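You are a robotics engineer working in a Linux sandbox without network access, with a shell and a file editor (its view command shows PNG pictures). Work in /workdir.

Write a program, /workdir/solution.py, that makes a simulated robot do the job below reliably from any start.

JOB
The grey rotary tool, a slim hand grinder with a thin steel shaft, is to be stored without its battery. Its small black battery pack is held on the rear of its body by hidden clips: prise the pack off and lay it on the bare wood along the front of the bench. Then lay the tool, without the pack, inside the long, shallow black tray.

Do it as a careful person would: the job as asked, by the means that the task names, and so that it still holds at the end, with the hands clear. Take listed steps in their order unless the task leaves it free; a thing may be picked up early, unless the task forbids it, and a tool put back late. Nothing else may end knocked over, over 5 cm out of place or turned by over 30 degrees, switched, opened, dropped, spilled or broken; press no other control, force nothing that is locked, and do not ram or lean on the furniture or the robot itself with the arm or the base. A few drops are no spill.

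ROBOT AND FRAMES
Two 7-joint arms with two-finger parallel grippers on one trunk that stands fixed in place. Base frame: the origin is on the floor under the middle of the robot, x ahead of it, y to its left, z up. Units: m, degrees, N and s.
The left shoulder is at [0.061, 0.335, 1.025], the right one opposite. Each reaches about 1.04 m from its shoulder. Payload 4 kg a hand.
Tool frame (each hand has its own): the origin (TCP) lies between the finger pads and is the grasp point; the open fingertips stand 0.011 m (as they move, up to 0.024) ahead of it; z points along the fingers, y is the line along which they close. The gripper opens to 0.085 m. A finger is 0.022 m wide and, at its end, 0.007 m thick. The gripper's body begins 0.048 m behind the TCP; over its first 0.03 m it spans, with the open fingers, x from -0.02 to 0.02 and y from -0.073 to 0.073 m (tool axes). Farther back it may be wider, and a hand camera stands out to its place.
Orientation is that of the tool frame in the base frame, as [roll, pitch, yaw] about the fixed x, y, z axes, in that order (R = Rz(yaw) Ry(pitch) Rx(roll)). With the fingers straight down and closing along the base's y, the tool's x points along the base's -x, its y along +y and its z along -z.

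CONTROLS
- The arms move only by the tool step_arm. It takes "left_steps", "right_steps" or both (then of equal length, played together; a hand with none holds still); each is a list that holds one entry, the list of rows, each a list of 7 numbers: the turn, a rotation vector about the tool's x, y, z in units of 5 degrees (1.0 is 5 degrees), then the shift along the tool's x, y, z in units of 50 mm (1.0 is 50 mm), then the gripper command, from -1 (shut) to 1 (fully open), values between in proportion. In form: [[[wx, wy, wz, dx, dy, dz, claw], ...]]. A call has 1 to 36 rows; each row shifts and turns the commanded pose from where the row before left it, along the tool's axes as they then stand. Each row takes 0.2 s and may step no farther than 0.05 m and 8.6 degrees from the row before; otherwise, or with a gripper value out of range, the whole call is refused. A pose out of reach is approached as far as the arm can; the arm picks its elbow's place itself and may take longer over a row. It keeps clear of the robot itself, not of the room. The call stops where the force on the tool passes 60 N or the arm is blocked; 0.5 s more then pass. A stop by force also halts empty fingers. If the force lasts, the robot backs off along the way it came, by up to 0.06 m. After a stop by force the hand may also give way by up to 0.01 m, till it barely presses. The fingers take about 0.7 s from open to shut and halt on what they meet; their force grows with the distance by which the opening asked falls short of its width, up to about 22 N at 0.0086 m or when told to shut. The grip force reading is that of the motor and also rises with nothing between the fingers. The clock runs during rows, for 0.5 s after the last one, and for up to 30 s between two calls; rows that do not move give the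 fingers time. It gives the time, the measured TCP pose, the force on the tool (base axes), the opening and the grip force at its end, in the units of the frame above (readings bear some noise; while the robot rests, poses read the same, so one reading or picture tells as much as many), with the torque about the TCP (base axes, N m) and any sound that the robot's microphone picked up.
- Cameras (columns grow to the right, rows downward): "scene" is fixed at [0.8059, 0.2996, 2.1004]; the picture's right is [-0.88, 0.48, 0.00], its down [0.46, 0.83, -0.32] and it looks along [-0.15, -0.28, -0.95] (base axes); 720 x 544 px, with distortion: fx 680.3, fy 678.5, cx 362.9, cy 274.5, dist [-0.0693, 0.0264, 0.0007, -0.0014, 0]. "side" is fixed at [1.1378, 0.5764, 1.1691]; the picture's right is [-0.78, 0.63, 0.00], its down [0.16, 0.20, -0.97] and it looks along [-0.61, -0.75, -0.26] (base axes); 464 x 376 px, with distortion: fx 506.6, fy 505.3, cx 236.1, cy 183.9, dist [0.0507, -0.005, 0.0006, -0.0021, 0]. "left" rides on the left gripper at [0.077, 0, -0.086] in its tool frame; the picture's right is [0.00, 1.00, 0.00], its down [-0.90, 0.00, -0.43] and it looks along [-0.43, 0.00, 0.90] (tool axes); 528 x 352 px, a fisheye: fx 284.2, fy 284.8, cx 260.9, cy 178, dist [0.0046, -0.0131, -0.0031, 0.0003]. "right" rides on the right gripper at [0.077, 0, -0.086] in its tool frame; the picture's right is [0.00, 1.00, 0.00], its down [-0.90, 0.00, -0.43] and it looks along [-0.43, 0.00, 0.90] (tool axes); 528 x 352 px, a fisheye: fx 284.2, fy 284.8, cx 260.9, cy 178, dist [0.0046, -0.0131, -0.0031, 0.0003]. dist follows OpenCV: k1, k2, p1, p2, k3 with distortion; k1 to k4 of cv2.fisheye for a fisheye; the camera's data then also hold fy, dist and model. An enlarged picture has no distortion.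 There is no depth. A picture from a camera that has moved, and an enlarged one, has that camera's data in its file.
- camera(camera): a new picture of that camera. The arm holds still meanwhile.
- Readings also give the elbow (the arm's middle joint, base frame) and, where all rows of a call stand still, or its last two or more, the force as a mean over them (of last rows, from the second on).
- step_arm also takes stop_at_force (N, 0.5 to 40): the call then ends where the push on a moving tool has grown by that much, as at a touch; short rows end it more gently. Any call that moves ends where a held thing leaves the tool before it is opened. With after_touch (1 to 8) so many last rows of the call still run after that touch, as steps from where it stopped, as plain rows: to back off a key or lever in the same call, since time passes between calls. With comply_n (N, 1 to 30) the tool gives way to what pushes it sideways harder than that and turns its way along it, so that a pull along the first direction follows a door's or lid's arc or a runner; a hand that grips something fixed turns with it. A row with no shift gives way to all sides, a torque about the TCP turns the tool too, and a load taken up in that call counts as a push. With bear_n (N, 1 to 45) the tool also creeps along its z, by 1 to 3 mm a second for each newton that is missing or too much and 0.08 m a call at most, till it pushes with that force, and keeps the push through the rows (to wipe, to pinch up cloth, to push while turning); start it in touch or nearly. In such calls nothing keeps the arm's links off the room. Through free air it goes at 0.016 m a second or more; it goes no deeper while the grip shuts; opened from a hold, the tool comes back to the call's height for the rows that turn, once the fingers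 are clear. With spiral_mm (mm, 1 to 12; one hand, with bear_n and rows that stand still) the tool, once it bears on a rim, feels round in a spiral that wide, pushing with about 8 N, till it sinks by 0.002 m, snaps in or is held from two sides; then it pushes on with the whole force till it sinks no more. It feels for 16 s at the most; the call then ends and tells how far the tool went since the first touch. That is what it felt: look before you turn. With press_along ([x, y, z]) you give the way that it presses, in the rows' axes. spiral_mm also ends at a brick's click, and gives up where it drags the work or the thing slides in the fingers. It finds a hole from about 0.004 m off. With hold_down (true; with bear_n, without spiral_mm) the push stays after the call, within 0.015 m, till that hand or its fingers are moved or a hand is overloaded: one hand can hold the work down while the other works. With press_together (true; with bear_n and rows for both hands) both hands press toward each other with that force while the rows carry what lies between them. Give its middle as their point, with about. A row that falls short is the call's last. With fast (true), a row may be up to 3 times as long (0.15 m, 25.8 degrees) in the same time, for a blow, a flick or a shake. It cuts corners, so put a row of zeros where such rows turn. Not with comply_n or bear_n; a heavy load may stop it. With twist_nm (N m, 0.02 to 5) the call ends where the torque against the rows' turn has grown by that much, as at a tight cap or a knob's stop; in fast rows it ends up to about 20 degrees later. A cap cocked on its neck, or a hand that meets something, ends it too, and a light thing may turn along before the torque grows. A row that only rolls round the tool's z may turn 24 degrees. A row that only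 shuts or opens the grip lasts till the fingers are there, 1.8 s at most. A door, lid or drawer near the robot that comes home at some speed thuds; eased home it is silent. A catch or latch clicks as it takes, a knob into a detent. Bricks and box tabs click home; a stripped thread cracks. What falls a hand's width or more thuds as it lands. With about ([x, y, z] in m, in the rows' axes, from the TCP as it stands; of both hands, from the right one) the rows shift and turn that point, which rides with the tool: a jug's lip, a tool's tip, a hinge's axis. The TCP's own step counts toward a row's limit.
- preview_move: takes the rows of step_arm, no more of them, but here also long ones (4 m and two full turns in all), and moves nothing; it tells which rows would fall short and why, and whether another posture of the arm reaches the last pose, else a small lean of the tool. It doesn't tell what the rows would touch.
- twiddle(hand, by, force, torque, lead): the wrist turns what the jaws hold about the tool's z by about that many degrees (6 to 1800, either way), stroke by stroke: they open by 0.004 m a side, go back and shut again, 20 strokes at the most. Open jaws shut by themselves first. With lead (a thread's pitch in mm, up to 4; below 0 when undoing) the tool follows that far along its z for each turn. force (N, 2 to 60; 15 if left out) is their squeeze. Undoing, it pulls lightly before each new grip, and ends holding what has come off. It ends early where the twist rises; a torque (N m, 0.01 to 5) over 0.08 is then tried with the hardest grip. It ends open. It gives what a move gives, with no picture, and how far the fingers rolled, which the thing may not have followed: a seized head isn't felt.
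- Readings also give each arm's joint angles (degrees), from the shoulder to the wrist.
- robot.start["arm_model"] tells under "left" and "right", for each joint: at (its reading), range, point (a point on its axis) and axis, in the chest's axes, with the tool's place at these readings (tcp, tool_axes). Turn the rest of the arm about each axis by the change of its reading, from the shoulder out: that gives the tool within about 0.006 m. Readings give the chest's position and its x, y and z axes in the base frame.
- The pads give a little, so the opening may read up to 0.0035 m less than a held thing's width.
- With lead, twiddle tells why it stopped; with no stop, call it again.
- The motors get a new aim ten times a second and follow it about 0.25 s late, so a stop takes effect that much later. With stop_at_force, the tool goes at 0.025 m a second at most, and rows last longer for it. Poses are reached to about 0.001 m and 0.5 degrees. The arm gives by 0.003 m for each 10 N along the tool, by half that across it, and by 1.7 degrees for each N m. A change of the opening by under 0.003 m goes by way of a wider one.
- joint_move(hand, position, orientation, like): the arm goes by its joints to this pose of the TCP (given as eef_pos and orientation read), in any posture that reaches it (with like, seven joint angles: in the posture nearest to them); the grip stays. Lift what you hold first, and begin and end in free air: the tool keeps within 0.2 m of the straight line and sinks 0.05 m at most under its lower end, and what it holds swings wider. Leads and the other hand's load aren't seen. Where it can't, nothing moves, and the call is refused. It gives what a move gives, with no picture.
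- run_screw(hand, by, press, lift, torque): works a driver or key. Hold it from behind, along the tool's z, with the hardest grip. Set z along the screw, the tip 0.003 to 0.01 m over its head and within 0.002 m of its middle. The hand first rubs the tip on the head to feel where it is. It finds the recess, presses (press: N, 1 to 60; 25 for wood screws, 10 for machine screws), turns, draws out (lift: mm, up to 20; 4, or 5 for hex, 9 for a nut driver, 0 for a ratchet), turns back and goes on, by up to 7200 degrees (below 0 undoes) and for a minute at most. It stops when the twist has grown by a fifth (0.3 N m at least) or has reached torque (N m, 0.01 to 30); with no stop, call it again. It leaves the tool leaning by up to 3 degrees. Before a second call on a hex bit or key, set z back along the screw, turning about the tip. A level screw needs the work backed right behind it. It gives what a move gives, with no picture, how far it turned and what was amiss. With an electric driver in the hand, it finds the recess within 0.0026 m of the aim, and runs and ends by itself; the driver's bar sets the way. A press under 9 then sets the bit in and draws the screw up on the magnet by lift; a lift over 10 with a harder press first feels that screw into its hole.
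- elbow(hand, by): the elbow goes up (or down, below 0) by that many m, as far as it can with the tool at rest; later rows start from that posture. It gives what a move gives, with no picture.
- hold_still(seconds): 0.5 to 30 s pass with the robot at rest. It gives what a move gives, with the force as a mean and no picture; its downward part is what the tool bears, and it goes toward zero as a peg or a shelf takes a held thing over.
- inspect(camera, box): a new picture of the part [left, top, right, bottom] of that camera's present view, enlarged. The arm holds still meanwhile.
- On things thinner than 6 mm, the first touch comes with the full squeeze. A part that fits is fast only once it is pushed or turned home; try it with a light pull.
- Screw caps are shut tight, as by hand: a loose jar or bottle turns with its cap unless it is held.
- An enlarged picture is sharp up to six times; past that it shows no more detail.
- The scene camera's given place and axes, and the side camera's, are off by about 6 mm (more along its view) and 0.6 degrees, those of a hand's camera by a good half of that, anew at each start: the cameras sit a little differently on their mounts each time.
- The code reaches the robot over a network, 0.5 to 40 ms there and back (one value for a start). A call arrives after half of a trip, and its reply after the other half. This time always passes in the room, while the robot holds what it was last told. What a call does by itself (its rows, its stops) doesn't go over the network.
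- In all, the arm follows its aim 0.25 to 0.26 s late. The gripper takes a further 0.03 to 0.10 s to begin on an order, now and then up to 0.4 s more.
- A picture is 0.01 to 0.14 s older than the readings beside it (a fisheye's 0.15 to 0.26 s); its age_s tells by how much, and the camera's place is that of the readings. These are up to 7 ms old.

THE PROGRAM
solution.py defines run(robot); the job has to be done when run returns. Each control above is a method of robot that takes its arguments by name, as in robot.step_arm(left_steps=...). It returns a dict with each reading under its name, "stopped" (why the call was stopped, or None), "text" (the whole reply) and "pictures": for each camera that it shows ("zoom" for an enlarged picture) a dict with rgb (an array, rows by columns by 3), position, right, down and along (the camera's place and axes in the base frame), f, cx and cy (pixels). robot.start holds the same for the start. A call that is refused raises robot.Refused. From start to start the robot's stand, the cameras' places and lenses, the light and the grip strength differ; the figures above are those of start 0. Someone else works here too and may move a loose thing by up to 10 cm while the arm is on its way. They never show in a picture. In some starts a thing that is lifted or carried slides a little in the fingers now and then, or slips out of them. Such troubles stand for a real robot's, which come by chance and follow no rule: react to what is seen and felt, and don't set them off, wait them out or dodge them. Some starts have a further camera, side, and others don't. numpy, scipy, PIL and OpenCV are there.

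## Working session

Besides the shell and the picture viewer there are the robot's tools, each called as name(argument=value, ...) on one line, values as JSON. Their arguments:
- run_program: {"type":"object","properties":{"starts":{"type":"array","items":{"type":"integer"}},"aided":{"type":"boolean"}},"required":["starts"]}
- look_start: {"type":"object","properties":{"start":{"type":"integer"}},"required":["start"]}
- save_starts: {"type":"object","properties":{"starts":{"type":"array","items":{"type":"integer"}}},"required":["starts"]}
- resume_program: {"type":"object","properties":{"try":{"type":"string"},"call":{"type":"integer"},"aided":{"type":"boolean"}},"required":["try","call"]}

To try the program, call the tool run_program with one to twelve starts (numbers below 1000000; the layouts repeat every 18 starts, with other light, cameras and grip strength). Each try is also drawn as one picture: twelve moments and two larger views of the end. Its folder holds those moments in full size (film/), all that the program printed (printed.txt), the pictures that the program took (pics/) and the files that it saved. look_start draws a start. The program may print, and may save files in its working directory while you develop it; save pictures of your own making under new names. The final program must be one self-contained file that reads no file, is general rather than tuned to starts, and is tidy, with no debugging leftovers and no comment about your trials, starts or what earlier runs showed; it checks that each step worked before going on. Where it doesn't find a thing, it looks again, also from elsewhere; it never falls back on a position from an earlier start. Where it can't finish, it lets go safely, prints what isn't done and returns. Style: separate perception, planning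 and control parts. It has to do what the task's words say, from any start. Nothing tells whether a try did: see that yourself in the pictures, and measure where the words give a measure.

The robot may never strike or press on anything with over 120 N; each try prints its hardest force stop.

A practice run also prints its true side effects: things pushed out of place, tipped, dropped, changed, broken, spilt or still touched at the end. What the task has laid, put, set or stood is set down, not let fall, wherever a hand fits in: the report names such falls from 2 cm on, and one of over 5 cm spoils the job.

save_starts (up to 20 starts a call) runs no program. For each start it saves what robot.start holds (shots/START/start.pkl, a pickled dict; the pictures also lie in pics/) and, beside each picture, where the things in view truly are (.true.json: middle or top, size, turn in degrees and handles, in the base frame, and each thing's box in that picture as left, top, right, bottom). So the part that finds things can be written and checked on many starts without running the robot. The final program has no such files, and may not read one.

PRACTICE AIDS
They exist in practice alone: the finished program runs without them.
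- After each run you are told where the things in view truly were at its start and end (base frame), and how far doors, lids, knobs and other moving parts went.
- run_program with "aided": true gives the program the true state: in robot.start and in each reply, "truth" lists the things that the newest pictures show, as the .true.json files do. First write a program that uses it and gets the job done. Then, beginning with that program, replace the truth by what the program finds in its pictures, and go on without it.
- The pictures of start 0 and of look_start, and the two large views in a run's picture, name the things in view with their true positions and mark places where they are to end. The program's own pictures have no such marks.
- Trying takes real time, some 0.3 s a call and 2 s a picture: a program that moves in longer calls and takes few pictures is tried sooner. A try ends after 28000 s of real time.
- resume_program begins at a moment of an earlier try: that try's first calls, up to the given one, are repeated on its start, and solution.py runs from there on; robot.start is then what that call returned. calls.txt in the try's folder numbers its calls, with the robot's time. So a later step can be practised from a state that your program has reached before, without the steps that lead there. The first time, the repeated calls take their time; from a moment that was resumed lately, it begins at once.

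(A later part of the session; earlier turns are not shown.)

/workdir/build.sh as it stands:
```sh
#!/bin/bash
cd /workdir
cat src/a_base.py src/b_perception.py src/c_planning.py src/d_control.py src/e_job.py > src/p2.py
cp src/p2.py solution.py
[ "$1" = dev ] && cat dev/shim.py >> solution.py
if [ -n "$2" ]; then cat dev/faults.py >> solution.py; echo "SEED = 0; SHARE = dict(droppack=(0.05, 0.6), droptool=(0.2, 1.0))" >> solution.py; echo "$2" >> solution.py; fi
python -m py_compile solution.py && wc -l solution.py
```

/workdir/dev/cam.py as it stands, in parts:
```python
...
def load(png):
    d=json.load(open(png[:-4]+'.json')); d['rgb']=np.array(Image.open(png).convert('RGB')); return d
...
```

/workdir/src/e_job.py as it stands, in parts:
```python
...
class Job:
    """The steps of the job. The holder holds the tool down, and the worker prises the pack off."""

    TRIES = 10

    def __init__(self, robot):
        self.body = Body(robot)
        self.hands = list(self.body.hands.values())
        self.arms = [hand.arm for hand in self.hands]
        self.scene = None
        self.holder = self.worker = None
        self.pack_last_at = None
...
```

run_program(starts=[100,101,102,103,104,105,106,107,108,109,110,111])

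```text
start 100: the program ran to its end; ended at 118 s after 76 calls; force stops 0; side effects: none; picture: runs/018_start100/film.png
truly, at the start (base frame, m): rotary tool middle [0.686, -0.15, 0.877], turned 180.0 degrees; bench front strip top [0.755, 0.45, 0.86], turned -90.0 degrees; black tool tray top [0.75, 0.15, 0.863], turned -90.0 degrees; rotary tool battery pack middle [0.642, -0.15, 0.901], turned 180.0 degrees; rotary tool switch middle [0.713, -0.15, 0.897], slid to 0.0 (shut 0.0, open 0.012); rotary tool spindle middle [0.815, -0.15, 0.877], turned to 0.0 degrees (shut 0.0, open 360.0)
truly, at the end (base frame, m): rotary tool middle [0.749, 0.194, 0.881], turned 90.0 degrees; bench front strip top [0.755, 0.45, 0.86], turned -90.0 degrees; black tool tray top [0.75, 0.15, 0.863], turned -90.0 degrees; rotary tool battery pack middle [0.73, -0.369, 0.867], turned 155.0 degrees
truly, parts that move: rotary tool switch slides from 0 (shut) to 12 (open) mm: 0 at the start, 0 to 0 on the way, 0 at the end; rotary tool spindle turns from 0 (shut) to 360 (open) degrees: 0 at the start, 0 to 0 on the way, -0 at the end; spare pot's shaft turns from 0 (shut) to 300 (open) degrees: 0 at the start, 0 to 0 on the way, 0 at the end; top tool chest drawer slides from 0 (shut) to 375 (open) mm: 0 at the start, 0 to 0 on the way, 0 at the end; soldering station switch turns from -20 (shut) to 20 (open) degrees: -20 at the start, -20 to -20 on the way, -20 at the end; heat dial turns from 0 (shut) to 180 (open) degrees: 0 at the start, 0 to 0 on the way, 0 at the end; second tool chest drawer slides from 0 (shut) to 375 (open) mm: 0 at the start, 0 to 0 on the way, 0 at the end; third tool chest drawer slides from 0 (shut) to 375 (open) mm: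 0 at the start, 0 to 0 on the way, 0 at the end
Done: the pack lies on the wood and the tool in the tray.

start 101: the program ran to its end; ended at 116 s after 72 calls; force stops 0; side effects: none; picture: runs/018_start101/film.png
truly, at the start (base frame, m): rotary tool middle [0.686, -0.15, 0.877], turned 180.0 degrees; bench front strip top [0.755, 0.45, 0.86], turned -90.0 degrees; black tool tray top [0.75, 0.15, 0.863], turned -90.0 degrees; rotary tool battery pack middle [0.642, -0.15, 0.901], turned 180.0 degrees; rotary tool switch middle [0.713, -0.15, 0.897], slid to 0.0 (shut 0.0, open 0.012); black tool tray middle [0.75, 0.15, 0.869], turned -90.0 degrees
truly, at the end (base frame, m): rotary tool middle [0.751, 0.195, 0.881], turned 89.0 degrees; bench front strip top [0.755, 0.45, 0.86], turned -90.0 degrees; black tool tray top [0.75, 0.15, 0.863], turned -90.0 degrees; rotary tool battery pack middle [0.727, -0.37, 0.867], turned 155.0 degrees
truly, parts that move: rotary tool switch slides from 0 (shut) to 12 (open) mm: 0 at the start, 0 to 0 on the way, 0 at the end; rotary tool spindle turns from 0 (shut) to 360 (open) degrees: 0 at the start, 0 to 0 on the way, -0 at the end; spare pot's shaft turns from 0 (shut) to 300 (open) degrees: 0 at the start, 0 to 0 on the way, 0 at the end; soldering station switch turns from -20 (shut) to 20 (open) degrees: -20 at the start, -20 to -20 on the way, -20 at the end; top tool chest drawer slides from 0 (shut) to 375 (open) mm: 0 at the start, 0 to 0 on the way, 0 at the end; heat dial turns from 0 (shut) to 180 (open) degrees: 0 at the start, 0 to 0 on the way, 0 at the end; second tool chest drawer slides from 0 (shut) to 375 (open) mm: 0 at the start, 0 to 0 on the way, 0 at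 the end; third tool chest drawer slides from 0 (shut) to 375 (open) mm: 0 at the start, 0 to 0 on the way, 0 at the end
Done: the pack lies on the wood and the tool in the tray.

start 102: the program ran to its end; ended at 528 s after 358 calls; force stops 0; side effects: tool tray was pushed out of place; picture: runs/018_start102/film.png
truly, at the start (base frame, m): rotary tool middle [0.686, -0.15, 0.877], turned 180.0 degrees; bench front strip top [0.755, 0.45, 0.86], turned -90.0 degrees; black tool tray top [0.75, 0.15, 0.863], turned -90.0 degrees; rotary tool battery pack middle [0.642, -0.15, 0.901], turned 180.0 degrees; black tool tray middle [0.75, 0.15, 0.869], turned -90.0 degrees
truly, at the end (base frame, m): rotary tool middle [0.753, 0.138, 0.889], turned 127.0 degrees; bench front strip top [0.755, 0.45, 0.86], turned -90.0 degrees; black tool tray top [0.787, 0.317, 0.863], turned -97.0 degrees; rotary tool battery pack middle [0.729, -0.409, 0.867], turned 161.0 degrees
truly, parts that move: rotary tool switch slides from 0 (shut) to 12 (open) mm: 0 at the start, 0 to 0 on the way, -0 at the end; rotary tool spindle turns from 0 (shut) to 360 (open) degrees: 0 at the start, 0 to 261.8 on the way, 261.8 at the end; top tool chest drawer slides from 0 (shut) to 375 (open) mm: 0 at the start, 0 to 0 on the way, 0 at the end; spare pot's shaft turns from 0 (shut) to 300 (open) degrees: 0 at the start, 0 to 0 on the way, 0 at the end; soldering station switch turns from -20 (shut) to 20 (open) degrees: -20 at the start, -20 to -20 on the way, -20 at the end; heat dial turns from 0 (shut) to 180 (open) degrees: 0 at the start, 0 to 0 on the way, 0 at the end; second tool chest drawer slides from 0 (shut) to 375 (open) mm: 0 at the start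, 0 to 0 on the way, 0 at the end; third tool chest drawer slides from 0 (shut) to 375 (open) mm: 0 at the start, 0 to 0 on the way, 0 at the end
Setback: what the right hand held has slipped out.
Setback: the tool has moved.
Setback: what the left hand held has slipped out.
Setback: what the left hand held has slipped out.
Setback: what the left hand held has slipped out.
Setback: the tool is nowhere to be seen.
Setback: the tool is nowhere to be seen.
Setback: the tool is nowhere to be seen.
Setback: the tool is nowhere to be seen.
Setback: the tool is nowhere to be seen.
Setback: the tool is nowhere to be seen.
Not done: laying the tool in the tray.

start 103: the program ran to its end; ended at 114 s after 70 calls; force stops 0; side effects: none; picture: runs/018_start103/film.png
truly, at the start (base frame, m): rotary tool middle [0.686, -0.15, 0.877], turned 180.0 degrees; bench front strip top [0.755, 0.45, 0.86], turned -90.0 degrees; black tool tray top [0.75, 0.15, 0.863], turned -90.0 degrees; rotary tool battery pack middle [0.642, -0.15, 0.901], turned 180.0 degrees; rotary tool switch middle [0.713, -0.15, 0.897], slid to 0.0 (shut 0.0, open 0.012); rotary tool spindle middle [0.815, -0.15, 0.877], turned to 0.0 degrees (shut 0.0, open 360.0)
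truly, at the end (base frame, m): rotary tool middle [0.749, 0.193, 0.881], turned 90.0 degrees; bench front strip top [0.755, 0.45, 0.86], turned -90.0 degrees; black tool tray top [0.75, 0.15, 0.863], turned -90.0 degrees; rotary tool battery pack middle [0.726, -0.371, 0.867], turned 154.0 degrees
truly, parts that move: rotary tool switch slides from 0 (shut) to 12 (open) mm: 0 at the start, 0 to 0 on the way, 0 at the end; rotary tool spindle turns from 0 (shut) to 360 (open) degrees: 0 at the start, 0 to 0 on the way, -0 at the end; spare pot's shaft turns from 0 (shut) to 300 (open) degrees: 0 at the start, 0 to 0 on the way, 0 at the end; soldering station switch turns from -20 (shut) to 20 (open) degrees: -20 at the start, -20 to -20 on the way, -20 at the end; top tool chest drawer slides from 0 (shut) to 375 (open) mm: 0 at the start, 0 to 0 on the way, 0 at the end; heat dial turns from 0 (shut) to 180 (open) degrees: 0 at the start, 0 to 0 on the way, 0 at the end; second tool chest drawer slides from 0 (shut) to 375 (open) mm: 0 at the start, 0 to 0 on the way, 0 at the end; glue pot switch turns from -20 (shut) to 20 (open) degrees: -20 at the start, -20 to -20 on the way, -20 at the end
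Done: the pack lies on the wood and the tool in the tray.

start 104: the program ran to its end; ended at 188 s after 128 calls; force stops 0; side effects: none; picture: runs/018_start104/film.png
truly, at the start (base frame, m): rotary tool middle [0.686, -0.15, 0.877], turned 180.0 degrees; bench front strip top [0.755, 0.45, 0.86], turned -90.0 degrees; black tool tray top [0.75, 0.15, 0.863], turned -90.0 degrees; rotary tool battery pack middle [0.642, -0.15, 0.901], turned 180.0 degrees; rotary tool switch middle [0.713, -0.15, 0.897], slid to 0.0 (shut 0.0, open 0.012); rotary tool spindle middle [0.815, -0.15, 0.877], turned to 0.0 degrees (shut 0.0, open 360.0)
truly, at the end (base frame, m): rotary tool middle [0.75, 0.2, 0.881], turned 90.0 degrees; bench front strip top [0.755, 0.45, 0.86], turned -90.0 degrees; black tool tray top [0.75, 0.15, 0.863], turned -90.0 degrees; rotary tool battery pack middle [0.729, -0.369, 0.867], turned 155.0 degrees
truly, parts that move: rotary tool switch slides from 0 (shut) to 12 (open) mm: 0 at the start, 0 to 0 on the way, 0 at the end; rotary tool spindle turns from 0 (shut) to 360 (open) degrees: 0 at the start, 0 to 0 on the way, -0 at the end; top tool chest drawer slides from 0 (shut) to 375 (open) mm: 0 at the start, 0 to 0 on the way, 0 at the end; spare pot's shaft turns from 0 (shut) to 300 (open) degrees: 0 at the start, 0 to 0 on the way, 0 at the end; soldering station switch turns from -20 (shut) to 20 (open) degrees: -20 at the start, -20 to -20 on the way, -20 at the end; heat dial turns from 0 (shut) to 180 (open) degrees: 0 at the start, 0 to 0 on the way, 0 at the end; second tool chest drawer slides from 0 (shut) to 375 (open) mm: 0 at the start, 0 to 0 on the way, 0 at the end; third tool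 chest drawer slides from 0 (shut) to 375 (open) mm: 0 at the start, 0 to 0 on the way, 0 at the end
Setback: what the left hand held has slipped out.
Setback: what the left hand held has slipped out.
Setback: what the left hand held has slipped out.
Done: the pack lies on the wood and the tool in the tray.

start 105: the program ran to its end; ended at 159 s after 100 calls; force stops 0; side effects: none; picture: runs/018_start105/film.png
truly, at the start (base frame, m): rotary tool middle [0.686, -0.15, 0.877], turned 180.0 degrees; bench front strip top [0.755, 0.45, 0.86], turned -90.0 degrees; black tool tray top [0.75, 0.15, 0.863], turned -90.0 degrees; rotary tool battery pack middle [0.642, -0.15, 0.901], turned 180.0 degrees; rotary tool switch middle [0.713, -0.15, 0.897], slid to 0.0 (shut 0.0, open 0.012); black tool tray middle [0.75, 0.15, 0.869], turned -90.0 degrees
truly, at the end (base frame, m): rotary tool middle [0.751, 0.197, 0.881], turned 90.0 degrees; bench front strip top [0.755, 0.45, 0.86], turned -90.0 degrees; black tool tray top [0.75, 0.15, 0.863], turned -90.0 degrees; rotary tool battery pack middle [0.729, -0.368, 0.867], turned 155.0 degrees
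truly, parts that move: rotary tool switch slides from 0 (shut) to 12 (open) mm: 0 at the start, 0 to 0 on the way, 0 at the end; rotary tool spindle turns from 0 (shut) to 360 (open) degrees: 0 at the start, -0.1 to 0 on the way, -0.1 at the end; spare pot's shaft turns from 0 (shut) to 300 (open) degrees: 0 at the start, 0 to 0 on the way, 0 at the end; soldering station switch turns from -20 (shut) to 20 (open) degrees: -20 at the start, -20 to -20 on the way, -20 at the end; top tool chest drawer slides from 0 (shut) to 375 (open) mm: 0 at the start, 0 to 0 on the way, 0 at the end; heat dial turns from 0 (shut) to 180 (open) degrees: 0 at the start, 0 to 0 on the way, 0 at the end; second tool chest drawer slides from 0 (shut) to 375 (open) mm: 0 at the start, 0 to 0 on the way, 0 at the end; third tool chest drawer slides from 0 (shut) to 375 (open) mm: 0 at the start, 0 to 0 on the way, 0 at the end
Setback: what the left hand held has slipped out.
Setback: what the left hand held has slipped out.
Done: the pack lies on the wood and the tool in the tray.

start 106: the program ran to its end; ended at 150 s after 100 calls; force stops 0; side effects: none; picture: runs/018_start106/film.png
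truly, at the start (base frame, m): rotary tool middle [0.686, -0.15, 0.877], turned 180.0 degrees; bench front strip top [0.755, 0.45, 0.86], turned -90.0 degrees; black tool tray top [0.75, 0.15, 0.863], turned -90.0 degrees; rotary tool battery pack middle [0.642, -0.15, 0.901], turned 180.0 degrees; rotary tool switch middle [0.713, -0.15, 0.897], slid to 0.0 (shut 0.0, open 0.012)
truly, at the end (base frame, m): rotary tool middle [0.751, 0.196, 0.881], turned 90.0 degrees; bench front strip top [0.755, 0.45, 0.86], turned -90.0 degrees; black tool tray top [0.75, 0.15, 0.863], turned -90.0 degrees; rotary tool battery pack middle [0.73, -0.37, 0.867], turned 156.0 degrees
truly, parts that move: rotary tool switch slides from 0 (shut) to 12 (open) mm: 0 at the start, 0 to 0 on the way, 0 at the end; rotary tool spindle turns from 0 (shut) to 360 (open) degrees: 0 at the start, 0 to 0 on the way, -0 at the end; spare pot's shaft turns from 0 (shut) to 300 (open) degrees: 0 at the start, 0 to 0 on the way, 0 at the end; soldering station switch turns from -20 (shut) to 20 (open) degrees: -20 at the start, -20 to -20 on the way, -20 at the end; top tool chest drawer slides from 0 (shut) to 375 (open) mm: 0 at the start, 0 to 0 on the way, 0 at the end; heat dial turns from 0 (shut) to 180 (open) degrees: 0 at the start, 0 to 0 on the way, 0 at the end; second tool chest drawer slides from 0 (shut) to 375 (open) mm: 0 at the start, 0 to 0 on the way, 0 at the end; third tool chest drawer slides from 0 (shut) to 375 (open) mm: 0 at the start, 0 to 0 on the way, 0 at the end
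Setback: the tool has moved.
Setback: what the left hand held has slipped out.
Done: the pack lies on the wood and the tool in the tray.

start 107: the program ran to its end; ended at 157 s after 101 calls; force stops 0; side effects: none; picture: runs/018_start107/film.png
truly, at the start (base frame, m): rotary tool middle [0.686, -0.15, 0.877], turned 180.0 degrees; bench front strip top [0.755, 0.45, 0.86], turned -90.0 degrees; black tool tray top [0.75, 0.15, 0.863], turned -90.0 degrees; rotary tool battery pack middle [0.642, -0.15, 0.901], turned 180.0 degrees; rotary tool switch middle [0.713, -0.15, 0.897], slid to 0.0 (shut 0.0, open 0.012)
truly, at the end (base frame, m): rotary tool middle [0.749, 0.196, 0.881], turned 91.0 degrees; bench front strip top [0.755, 0.45, 0.86], turned -90.0 degrees; black tool tray top [0.75, 0.15, 0.863], turned -90.0 degrees; rotary tool battery pack middle [0.727, -0.369, 0.867], turned 155.0 degrees
truly, parts that move: rotary tool switch slides from 0 (shut) to 12 (open) mm: 0 at the start, 0 to 0 on the way, 0 at the end; rotary tool spindle turns from 0 (shut) to 360 (open) degrees: 0 at the start, 0 to 0 on the way, -0 at the end; top tool chest drawer slides from 0 (shut) to 375 (open) mm: 0 at the start, 0 to 0 on the way, 0 at the end; soldering station switch turns from -20 (shut) to 20 (open) degrees: -20 at the start, -20 to -20 on the way, -20 at the end; heat dial turns from 0 (shut) to 180 (open) degrees: 0 at the start, 0 to 0 on the way, 0 at the end; spare pot's shaft turns from 0 (shut) to 300 (open) degrees: 0 at the start, 0 to 0 on the way, 0 at the end; second tool chest drawer slides from 0 (shut) to 375 (open) mm: 0 at the start, 0 to 0 on the way, 0 at the end; third tool chest drawer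 slides from 0 (shut) to 375 (open) mm: 0 at the start, 0 to 0 on the way, 0 at the end
Setback: what the left hand held has slipped out.
Setback: what the left hand held has slipped out.
Done: the pack lies on the wood and the tool in the tray.

start 108: the program ran to its end; ended at 109 s after 67 calls; force stops 0; side effects: none; picture: runs/018_start108/film.png
truly, at the start (base frame, m): rotary tool middle [0.736, -0.2, 0.877], turned 180.0 degrees; bench front strip top [0.805, 0.4, 0.86], turned -90.0 degrees; black tool tray top [0.8, 0.1, 0.863], turned -90.0 degrees; rotary tool battery pack middle [0.692, -0.2, 0.901], turned 180.0 degrees; rotary tool switch middle [0.763, -0.2, 0.897], slid to 0.0 (shut 0.0, open 0.012)
truly, at the end (base frame, m): rotary tool middle [0.8, 0.144, 0.881], turned 90.0 degrees; bench front strip top [0.805, 0.4, 0.86], turned -90.0 degrees; black tool tray top [0.8, 0.1, 0.863], turned -90.0 degrees
truly, parts that move: rotary tool switch slides from 0 (shut) to 12 (open) mm: 0 at the start, 0 to 0 on the way, 0 at the end; rotary tool spindle turns from 0 (shut) to 360 (open) degrees: 0 at the start, 0 to 0 on the way, -0 at the end; top tool chest drawer slides from 0 (shut) to 375 (open) mm: 0 at the start, 0 to 0 on the way, 0 at the end; spare pot's shaft turns from 0 (shut) to 300 (open) degrees: 0 at the start, 0 to 0 on the way, 0 at the end; soldering station switch turns from -20 (shut) to 20 (open) degrees: -20 at the start, -20 to -20 on the way, -20 at the end; heat dial turns from 0 (shut) to 180 (open) degrees: 0 at the start, 0 to 0 on the way, 0 at the end; second tool chest drawer slides from 0 (shut) to 375 (open) mm: 0 at the start, 0 to 0 on the way, 0 at the end; third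 tool chest drawer slides from 0 (shut) to 375 (open) mm: 0 at the start, 0 to 0 on the way, 0 at the end
Done: the pack lies on the wood and the tool in the tray.

start 109: the program ran to its end; ended at 134 s after 86 calls; force stops 0; side effects: none; picture: runs/018_start109/film.png
truly, at the start (base frame, m): rotary tool middle [0.736, -0.15, 0.877], turned 180.0 degrees; bench front strip top [0.805, 0.45, 0.86], turned -90.0 degrees; black tool tray top [0.8, 0.15, 0.863], turned -90.0 degrees; rotary tool battery pack middle [0.692, -0.15, 0.901], turned 180.0 degrees; rotary tool switch middle [0.763, -0.15, 0.897], slid to 0.0 (shut 0.0, open 0.012); black tool tray middle [0.8, 0.15, 0.869], turned -90.0 degrees
truly, at the end (base frame, m): rotary tool middle [0.8, 0.196, 0.881], turned 90.0 degrees; bench front strip top [0.805, 0.45, 0.86], turned -90.0 degrees; black tool tray top [0.8, 0.15, 0.863], turned -90.0 degrees
truly, parts that move: rotary tool switch slides from 0 (shut) to 12 (open) mm: 0 at the start, 0 to 0 on the way, 0 at the end; rotary tool spindle turns from 0 (shut) to 360 (open) degrees: 0 at the start, 0 to 0 on the way, -0 at the end; spare pot's shaft turns from 0 (shut) to 300 (open) degrees: 0 at the start, 0 to 0 on the way, 0 at the end; soldering station switch turns from -20 (shut) to 20 (open) degrees: -20 at the start, -20 to -20 on the way, -20 at the end; top tool chest drawer slides from 0 (shut) to 375 (open) mm: 0 at the start, 0 to 0 on the way, 0 at the end; heat dial turns from 0 (shut) to 180 (open) degrees: 0 at the start, 0 to 0 on the way, 0 at the end; second tool chest drawer slides from 0 (shut) to 375 (open) mm: 0 at the start, 0 to 0 on the way, 0 at the end; third tool chest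 drawer slides from 0 (shut) to 375 (open) mm: 0 at the start, 0 to 0 on the way, 0 at the end
Setback: what the right hand held has slipped out.
Done: the pack lies on the wood and the tool in the tray.

start 110: the program ran to its end; ended at 146 s after 82 calls; force stops 0; side effects: none; picture: runs/018_start110/film.png
truly, at the start (base frame, m): rotary tool middle [0.686, -0.15, 0.877], turned 180.0 degrees; bench front strip top [0.755, 0.45, 0.86], turned -90.0 degrees; black tool tray top [0.75, 0.15, 0.863], turned -90.0 degrees; rotary tool battery pack middle [0.642, -0.15, 0.901], turned 180.0 degrees; rotary tool switch middle [0.713, -0.15, 0.897], slid to 0.0 (shut 0.0, open 0.012); black tool tray middle [0.75, 0.15, 0.869], turned -90.0 degrees
truly, at the end (base frame, m): rotary tool middle [0.75, 0.103, 0.881], turned -90.0 degrees; bench front strip top [0.755, 0.45, 0.86], turned -90.0 degrees; black tool tray top [0.75, 0.15, 0.863], turned -90.0 degrees; rotary tool battery pack middle [0.73, -0.367, 0.867], turned 154.0 degrees
truly, parts that move: rotary tool switch slides from 0 (shut) to 12 (open) mm: 0 at the start, 0 to 0 on the way, 0 at the end; rotary tool spindle turns from 0 (shut) to 360 (open) degrees: 0 at the start, 0 to 0.1 on the way, 0.1 at the end; top tool chest drawer slides from 0 (shut) to 375 (open) mm: 0 at the start, 0 to 0 on the way, 0 at the end; spare pot's shaft turns from 0 (shut) to 300 (open) degrees: 0 at the start, 0 to 0 on the way, 0 at the end; soldering station switch turns from -20 (shut) to 20 (open) degrees: -20 at the start, -20 to -20 on the way, -20 at the end; heat dial turns from 0 (shut) to 180 (open) degrees: 0 at the start, 0 to 0 on the way, 0 at the end; second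 tool chest drawer slides from 0 (shut) to 375 (open) mm: 0 at the start, 0 to 0 on the way, 0 at the end; third tool chest drawer slides from 0 (shut) to 375 (open) mm: 0 at the start, 0 to 0 on the way, 0 at the end
Setback: the tool has moved.
Done: the pack lies on the wood and the tool in the tray.

start 111: the program ran to its end; ended at 454 s after 340 calls; force stops 0; side effects: none; picture: runs/018_start111/film.png
truly, at the start (base frame, m): rotary tool middle [0.736, -0.2, 0.877], turned 180.0 degrees; bench front strip top [0.805, 0.4, 0.86], turned -90.0 degrees; black tool tray top [0.8, 0.1, 0.863], turned -90.0 degrees; rotary tool battery pack middle [0.692, -0.2, 0.901], turned 180.0 degrees; rotary tool switch middle [0.763, -0.2, 0.897], slid to 0.0 (shut 0.0, open 0.012)
truly, at the end (base frame, m): rotary tool middle [0.811, 0.04, 0.882], turned 108.0 degrees; black tool tray top [0.8, 0.1, 0.863], turned -90.0 degrees
truly, parts that move: rotary tool switch slides from 0 (shut) to 12 (open) mm: 0 at the start, 0 to 0 on the way, 0 at the end; rotary tool spindle turns from 0 (shut) to 360 (open) degrees: 0 at the start, -11.3 to 0 on the way, -11 at the end; spare pot's shaft turns from 0 (shut) to 300 (open) degrees: 0 at the start, 0 to 0 on the way, 0 at the end; top tool chest drawer slides from 0 (shut) to 375 (open) mm: 0 at the start, 0 to 0 on the way, 0 at the end; soldering station switch turns from -20 (shut) to 20 (open) degrees: -20 at the start, -20 to -20 on the way, -20 at the end; heat dial turns from 0 (shut) to 180 (open) degrees: 0 at the start, 0 to 0 on the way, 0 at the end; second tool chest drawer slides from 0 (shut) to 375 (open) mm: 0 at the start, 0 to 0 on the way, 0 at the end; third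 tool chest drawer slides from 0 (shut) to 375 (open) mm: 0 at the start, 0 to 0 on the way, 0 at the end
Setback: what the left hand held has slipped out.
Setback: what the left hand held has slipped out.
Setback: the tool is nowhere to be seen.
Setback: the tool is no longer in view.
Setback: the tool is no longer in view.
Setback: the tool is no longer in view.
Setback: the tool is no longer in view.
Setback: the tool is no longer in view.
Setback: the tool is no longer in view.
Setback: the tool is no longer in view.
Not done: laying the tool in the tray.
```

View /workdir/runs/018_start102/film.png

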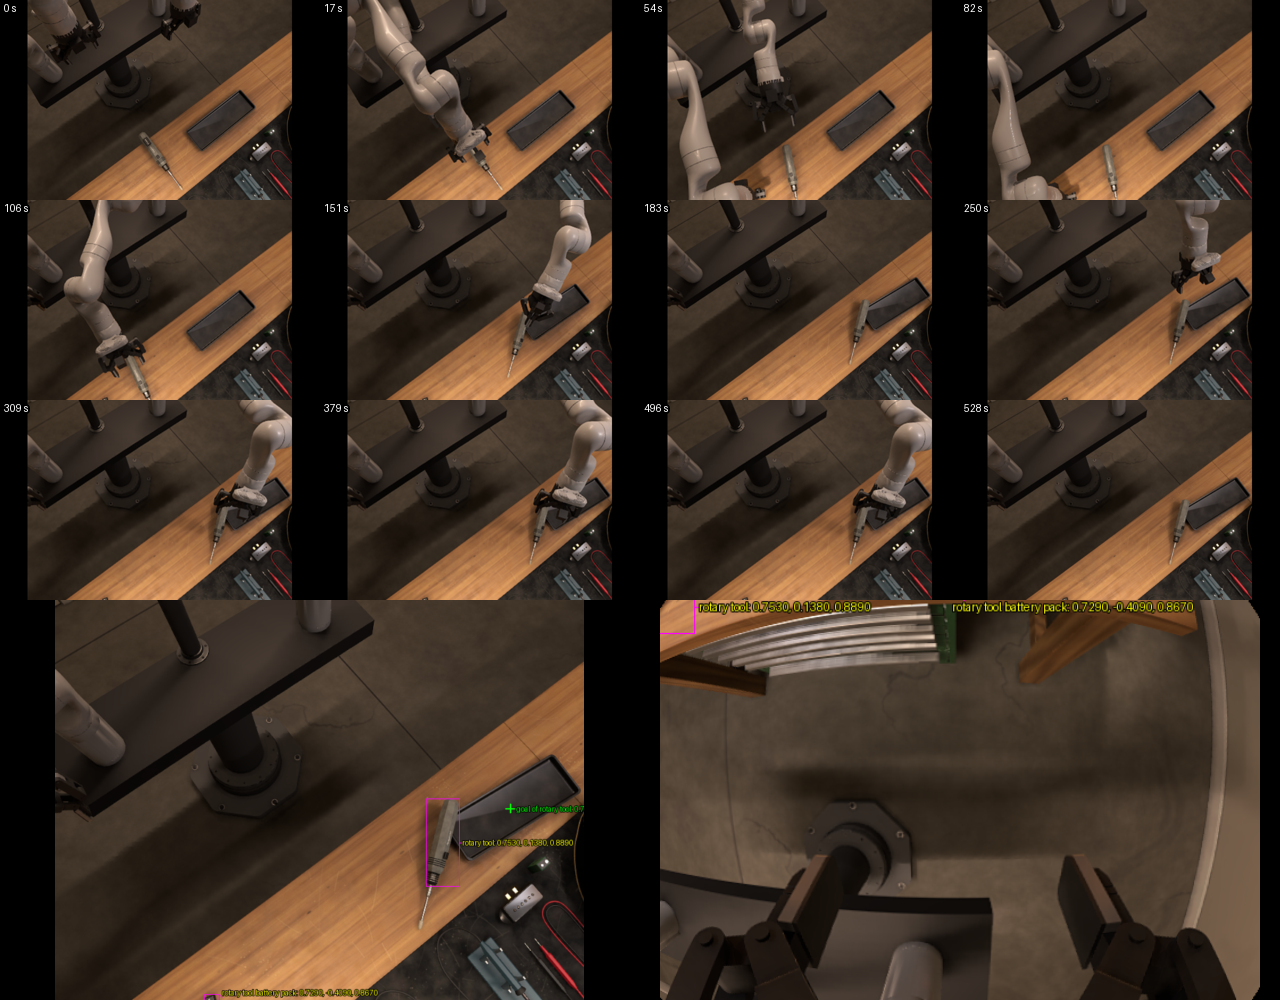

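View /workdir/runs/018_start111/film.png

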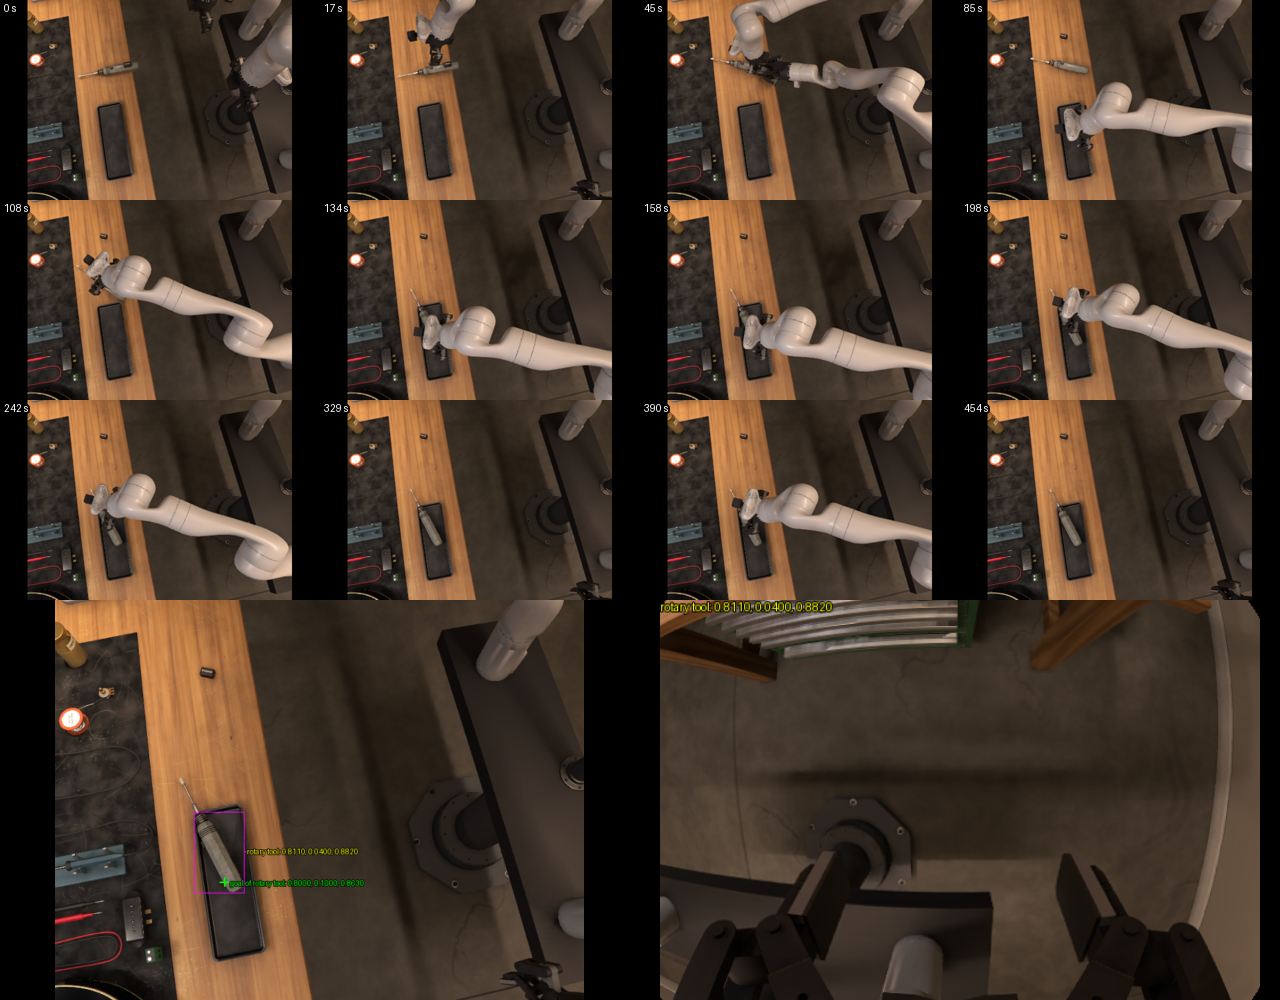

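```bash
cd /workdir && ls runs/018_start102/pics | head -150 | tr '\n' ' '; echo; sed -n 60,175p runs/018_start102/calls.txt | cut -c1-200
```

```text
000_left.json 000_left.png 000_right.json 000_right.png 000_scene.json 000_scene.png 000_side.json 000_side.png 001_scene.json 001_scene.png 006_right.json 006_right.png 007_right.json 007_right.png 010_right.json 010_right.png 014_right.json 014_right.png 016_right.json 016_right.png 022_right.json 022_right.png 026_right.json 026_right.png 052_right.json 052_right.png 056_right.json 056_right.png 059_right.json 059_right.png 069_right.json 069_right.png 076_left.json 076_left.png 077_left.json 077_left.png 080_left.json 080_left.png 084_left.json 084_left.png 088_left.json 088_left.png 091_left.json 091_left.png 095_left.json 095_left.png 100_left.json 100_left.png 106_left.json 106_left.png 110_left.json 110_left.png 113_left.json 113_left.png 118_left.json 118_left.png 124_left.json 124_left.png 127_left.json 127_left.png 130_left.json 130_left.png 134_left.json 134_left.png 139_left.json 139_left.png 144_left.json 144_left.png 148_left.json 148_left.png 151_scene.json 151_scene.png 154_left.json 154_left.png 157_left.json 157_left.png 161_left.json 161_left.png 164_left.json 164_left.png 167_left.json 167_left.png 170_left.json 170_left.png 174_left.json 174_left.png 177_left.json 177_left.png 181_left.json 181_left.png 184_left.json 184_left.png 187_left.json 187_left.png 191_left.json 191_left.png 194_scene.json 194_scene.png 197_left.json 197_left.png 200_left.json 200_left.png 203_left.json 203_left.png 207_left.json 207_left.png 210_left.json 210_left.png 213_left.json 213_left.png 216_left.json 216_left.png 220_left.json 220_left.png 223_left.json 223_left.png 226_left.json 226_left.png 230_left.json 230_left.png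 233_left.json 233_left.png 236_scene.json 236_scene.png 242_left.json 242_left.png 246_left.json 246_left.png 249_left.json 249_left.png 252_left.json 252_left.png 255_left.json 255_left.png 258_left.json 258_left.png 262_left.json 262_left.png 265_left.json 265_left.png 268_left.json 268_left.png 272_left.json 272_left.png 275_left.json 275_left.png 278_left.json 278_left.png 281_scene.json 281_scene.png 
60 94.2 s step_arm
61 94.2 s camera
62 94.4 s camera
63 95.8 s preview_move
64 99.1 s step_arm
65 99.1 s camera
66 99.6 s preview_move
67 102.9 s step_arm
68 102.9 s camera
69 104.3 s preview_move
70 105.7 s step_arm
71 105.7 s camera
72 107.5 s preview_move
73 110.6 s step_arm
74 110.6 s camera
75 111.6 s preview_move
76 114.9 s step_arm
77 114.9 s camera
78 117.3 s step_arm
79 120.2 s step_arm
80 122.2 s step_arm
81 122.2 s camera
82 126.6 s step_arm
83 128.2 s step_arm
84 128.2 s preview_move
85 129.4 s step_arm
86 129.4 s camera
87 131.1 s preview_move
88 133.8 s step_arm
89 133.8 s camera
90 134.7 s preview_move
91 137.6 s step_arm
92 137.6 s camera
93 140.2 s step_arm
94 143.0 s step_arm
95 145.3 s step_arm
96 145.3 s camera
97 149.7 s step_arm
98 151.2 s step_arm
99 151.3 s preview_move
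100 152.9 s step_arm
101 152.9 s camera
102 154.0 s preview_move
103 156.5 s step_arm
104 156.6 s camera
105 157.3 s preview_move
106 158.4 s step_arm
107 158.5 s camera
108 159.4 s preview_move
109 161.7 s step_arm
110 161.8 s camera
111 164.4 s step_arm
112 167.6 s step_arm
113 169.1 s step_arm
114 169.1 s camera
115 172.4 s step_arm
116 174.0 s step_arm
117 174.0 s preview_move
118 175.4 s step_arm
119 175.5 s camera
120 176.9 s preview_move
121 179.2 s step_arm
122 179.3 s camera
123 180.6 s preview_move
124 183.3 s step_arm
125 183.3 s camera
126 185.0 s preview_move
127 188.1 s step_arm
128 188.2 s camera
129 189.7 s preview_move
130 191.5 s step_arm
131 191.6 s camera
132 192.8 s preview_move
133 194.7 s step_arm
134 194.7 s camera
135 196.3 s preview_move
136 198.2 s step_arm
137 198.2 s camera
138 199.5 s preview_move
139 201.3 s step_arm
140 201.3 s camera
141 202.7 s preview_move
142 204.6 s step_arm
143 204.6 s camera
144 205.8 s preview_move
145 207.1 s step_arm
146 207.2 s camera
147 208.5 s preview_move
148 211.7 s step_arm
149 211.8 s camera
150 213.0 s preview_move
151 217.3 s step_arm
152 217.4 s camera
153 218.5 s preview_move
154 223.9 s step_arm
155 223.9 s camera
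156 224.8 s preview_move
157 228.3 s step_arm
158 228.3 s camera
159 229.2 s preview_move
160 231.5 s step_arm
161 231.5 s camera
162 232.8 s preview_move
163 236.1 s step_arm
164 236.1 s camera
165 237.7 s preview_move
166 241.4 s step_arm
167 241.5 s camera
168 242.9 s preview_move
169 244.7 s step_arm
170 244.7 s camera
171 246.0 s preview_move
172 247.9 s step_arm
173 248.0 s camera
174 249.5 s preview_move
175 251.3 s step_arm
```

```bash
cd /workdir && cp solution.py dev/clean_v1.py && sed -i 's/TRIES = 10/TRIES = 6/' src/e_job.py && ./build.sh dev && sed -i 's/TRIES = 6/TRIES = 10/' src/e_job.py
```

```text
1557 solution.py
```

run_program(starts=[102,111], aided=true)

```text
start 102: the program ran to its end; ended at 136 s after 85 calls; force stops 0; side effects: none; picture: runs/019_start102/film.png
truly, at the start (base frame, m): rotary tool middle [0.686, -0.15, 0.877], turned 180.0 degrees; bench front strip top [0.755, 0.45, 0.86], turned -90.0 degrees; black tool tray top [0.75, 0.15, 0.863], turned -90.0 degrees; rotary tool battery pack middle [0.642, -0.15, 0.901], turned 180.0 degrees; black tool tray middle [0.75, 0.15, 0.869], turned -90.0 degrees
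truly, at the end (base frame, m): rotary tool middle [0.751, 0.198, 0.881], turned 90.0 degrees; bench front strip top [0.755, 0.45, 0.86], turned -90.0 degrees; black tool tray top [0.75, 0.15, 0.863], turned -90.0 degrees; rotary tool battery pack middle [0.727, -0.358, 0.867], turned 155.0 degrees
truly, parts that move: rotary tool switch slides from 0 (shut) to 12 (open) mm: 0 at the start, 0 to 0 on the way, 0 at the end; rotary tool spindle turns from 0 (shut) to 360 (open) degrees: 0 at the start, 0 to 0 on the way, -0 at the end; top tool chest drawer slides from 0 (shut) to 375 (open) mm: 0 at the start, 0 to 0 on the way, 0 at the end; spare pot's shaft turns from 0 (shut) to 300 (open) degrees: 0 at the start, 0 to 0 on the way, 0 at the end; soldering station switch turns from -20 (shut) to 20 (open) degrees: -20 at the start, -20 to -20 on the way, -20 at the end; heat dial turns from 0 (shut) to 180 (open) degrees: 0 at the start, 0 to 0 on the way, 0 at the end; second tool chest drawer slides from 0 (shut) to 375 (open) mm: 0 at the start, 0 to 0 on the way, 0 at the end; third tool chest drawer slides from 0 (shut) to 375 (open) mm: 0 at the start, 0 to 0 on the way, 0 at the end
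Setback: what the left hand held has slipped out.
Done: the pack lies on the wood and the tool in the tray.
time 135.6

start 111: the program ran to its end; ended at 117 s after 71 calls; force stops 0; side effects: none; picture: runs/019_start111/film.png
truly, at the start (base frame, m): rotary tool middle [0.736, -0.2, 0.877], turned 180.0 degrees; bench front strip top [0.805, 0.4, 0.86], turned -90.0 degrees; black tool tray top [0.8, 0.1, 0.863], turned -90.0 degrees; rotary tool battery pack middle [0.692, -0.2, 0.901], turned 180.0 degrees; rotary tool switch middle [0.763, -0.2, 0.897], slid to 0.0 (shut 0.0, open 0.012)
truly, at the end (base frame, m): rotary tool middle [0.801, 0.147, 0.881], turned 90.0 degrees; bench front strip top [0.805, 0.4, 0.86], turned -90.0 degrees; black tool tray top [0.8, 0.1, 0.863], turned -90.0 degrees
truly, parts that move: rotary tool switch slides from 0 (shut) to 12 (open) mm: 0 at the start, 0 to 0 on the way, 0 at the end; rotary tool spindle turns from 0 (shut) to 360 (open) degrees: 0 at the start, 0 to 0 on the way, -0 at the end; spare pot's shaft turns from 0 (shut) to 300 (open) degrees: 0 at the start, 0 to 0 on the way, 0 at the end; top tool chest drawer slides from 0 (shut) to 375 (open) mm: 0 at the start, 0 to 0 on the way, 0 at the end; soldering station switch turns from -20 (shut) to 20 (open) degrees: -20 at the start, -20 to -20 on the way, -20 at the end; heat dial turns from 0 (shut) to 180 (open) degrees: 0 at the start, 0 to 0 on the way, 0 at the end; second tool chest drawer slides from 0 (shut) to 375 (open) mm: 0 at the start, 0 to 0 on the way, 0 at the end; third tool chest drawer slides from 0 (shut) to 375 (open) mm: 0 at the start, 0 to 0 on the way, 0 at the end
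Done: the pack lies on the wood and the tool in the tray.
time 117.3
```

```bash
cd /workdir && cat > dev/mont.py <<'EOF'
import sys, glob, json
from PIL import Image, ImageDraw
r=glob.glob('/workdir/runs/'+sys.argv[1])[0]; lo,hi=int(sys.argv[2]),int(sys.argv[3])
fs=[f for f in sorted(glob.glob(r+'/pics/*.png')) if lo<=int(f.split('/')[-1][:3])<=hi]
W,H=528,352; cols=3
im=Image.new('RGB',(W*cols,H*((len(fs)+cols-1)//cols)))
for i,f in enumerate(fs):
    a=Image.open(f).convert('RGB'); a.thumbnail((W,H)); j=json.load(open(f[:-3]+'json'))
    ImageDraw.Draw(a).text((4,4),f.split('/')[-1]+' '+str([round(x,3) for x in j.get('position',[])]),fill=(255,255,0))
    im.paste(a,(W*(i%cols),H*(i//cols)))
im.save('/workdir/dev/mont.png')
EOF
python dev/mont.py 018_start102 76 134; cat runs/018_start102/pics/110_left.json; cat runs/018_start102/printed.txt | head -30; grep -n "slipped\|left the tool" -B3 runs/019_start102/log.txt | cut -c1-330
```

```text
{"position": [0.751, 0.1509, 1.1258], "right": [-0.0039, -1.0, 0.0049], "down": [-1.0, 0.0039, 0.0006], "along": [-0.0006, -0.0048, -1.0], "f": 284.2, "cx": 260.9, "cy": 178.0, "fy": 284.8, "dist": [0.0046, -0.0131, -0.0031, 0.0003], "model": "fisheye", "age_s": 0.19}Setback: what the right hand held has slipped out.
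Setback: the tool has moved.
Setback: what the left hand held has slipped out.
Setback: what the left hand held has slipped out.
Setback: what the left hand held has slipped out.
Setback: the tool is nowhere to be seen.
Setback: the tool is nowhere to be seen.
Setback: the tool is nowhere to be seen.
Setback: the tool is nowhere to be seen.
Setback: the tool is nowhere to be seen.
Setback: the tool is nowhere to be seen.
Not done: laying the tool in the tray.
63-  90.3 take/shut_on/set_opening l [0.715, -0.1934, 0.8912] F [-0.03, -0.35, -0.1] w 0.0342 j [42, 56, -2, 61, 39, 24, -49] 
64-  pic 13 left track_tool/view/view tool [0.724, -0.198, 0.877] 155/0 pack [0.727, -0.358, 0.867] 155/0 tray [0.75, 0.15, 0.869] -90/0
65-     find_tool [ 0.7207 -0.1966  0.8758] h -24.4 rise 0.0 rate 0.60 ERR [ 0.4 -0.3 -1.2] 0.6 0.9s
66:  94.4 store_tool/transfer_tool/move l [0.7323, 0.0055, 0.925] F [1.8, 1.5, 0.6] w 0.0001 j [-12, 60, -59, 76, 42, 27, 14] ['stopped in row 14 (left hand): the held thing left the tool; the commanded pose is now the measured one']
67:Setback: what the left hand held has slipped out.
```

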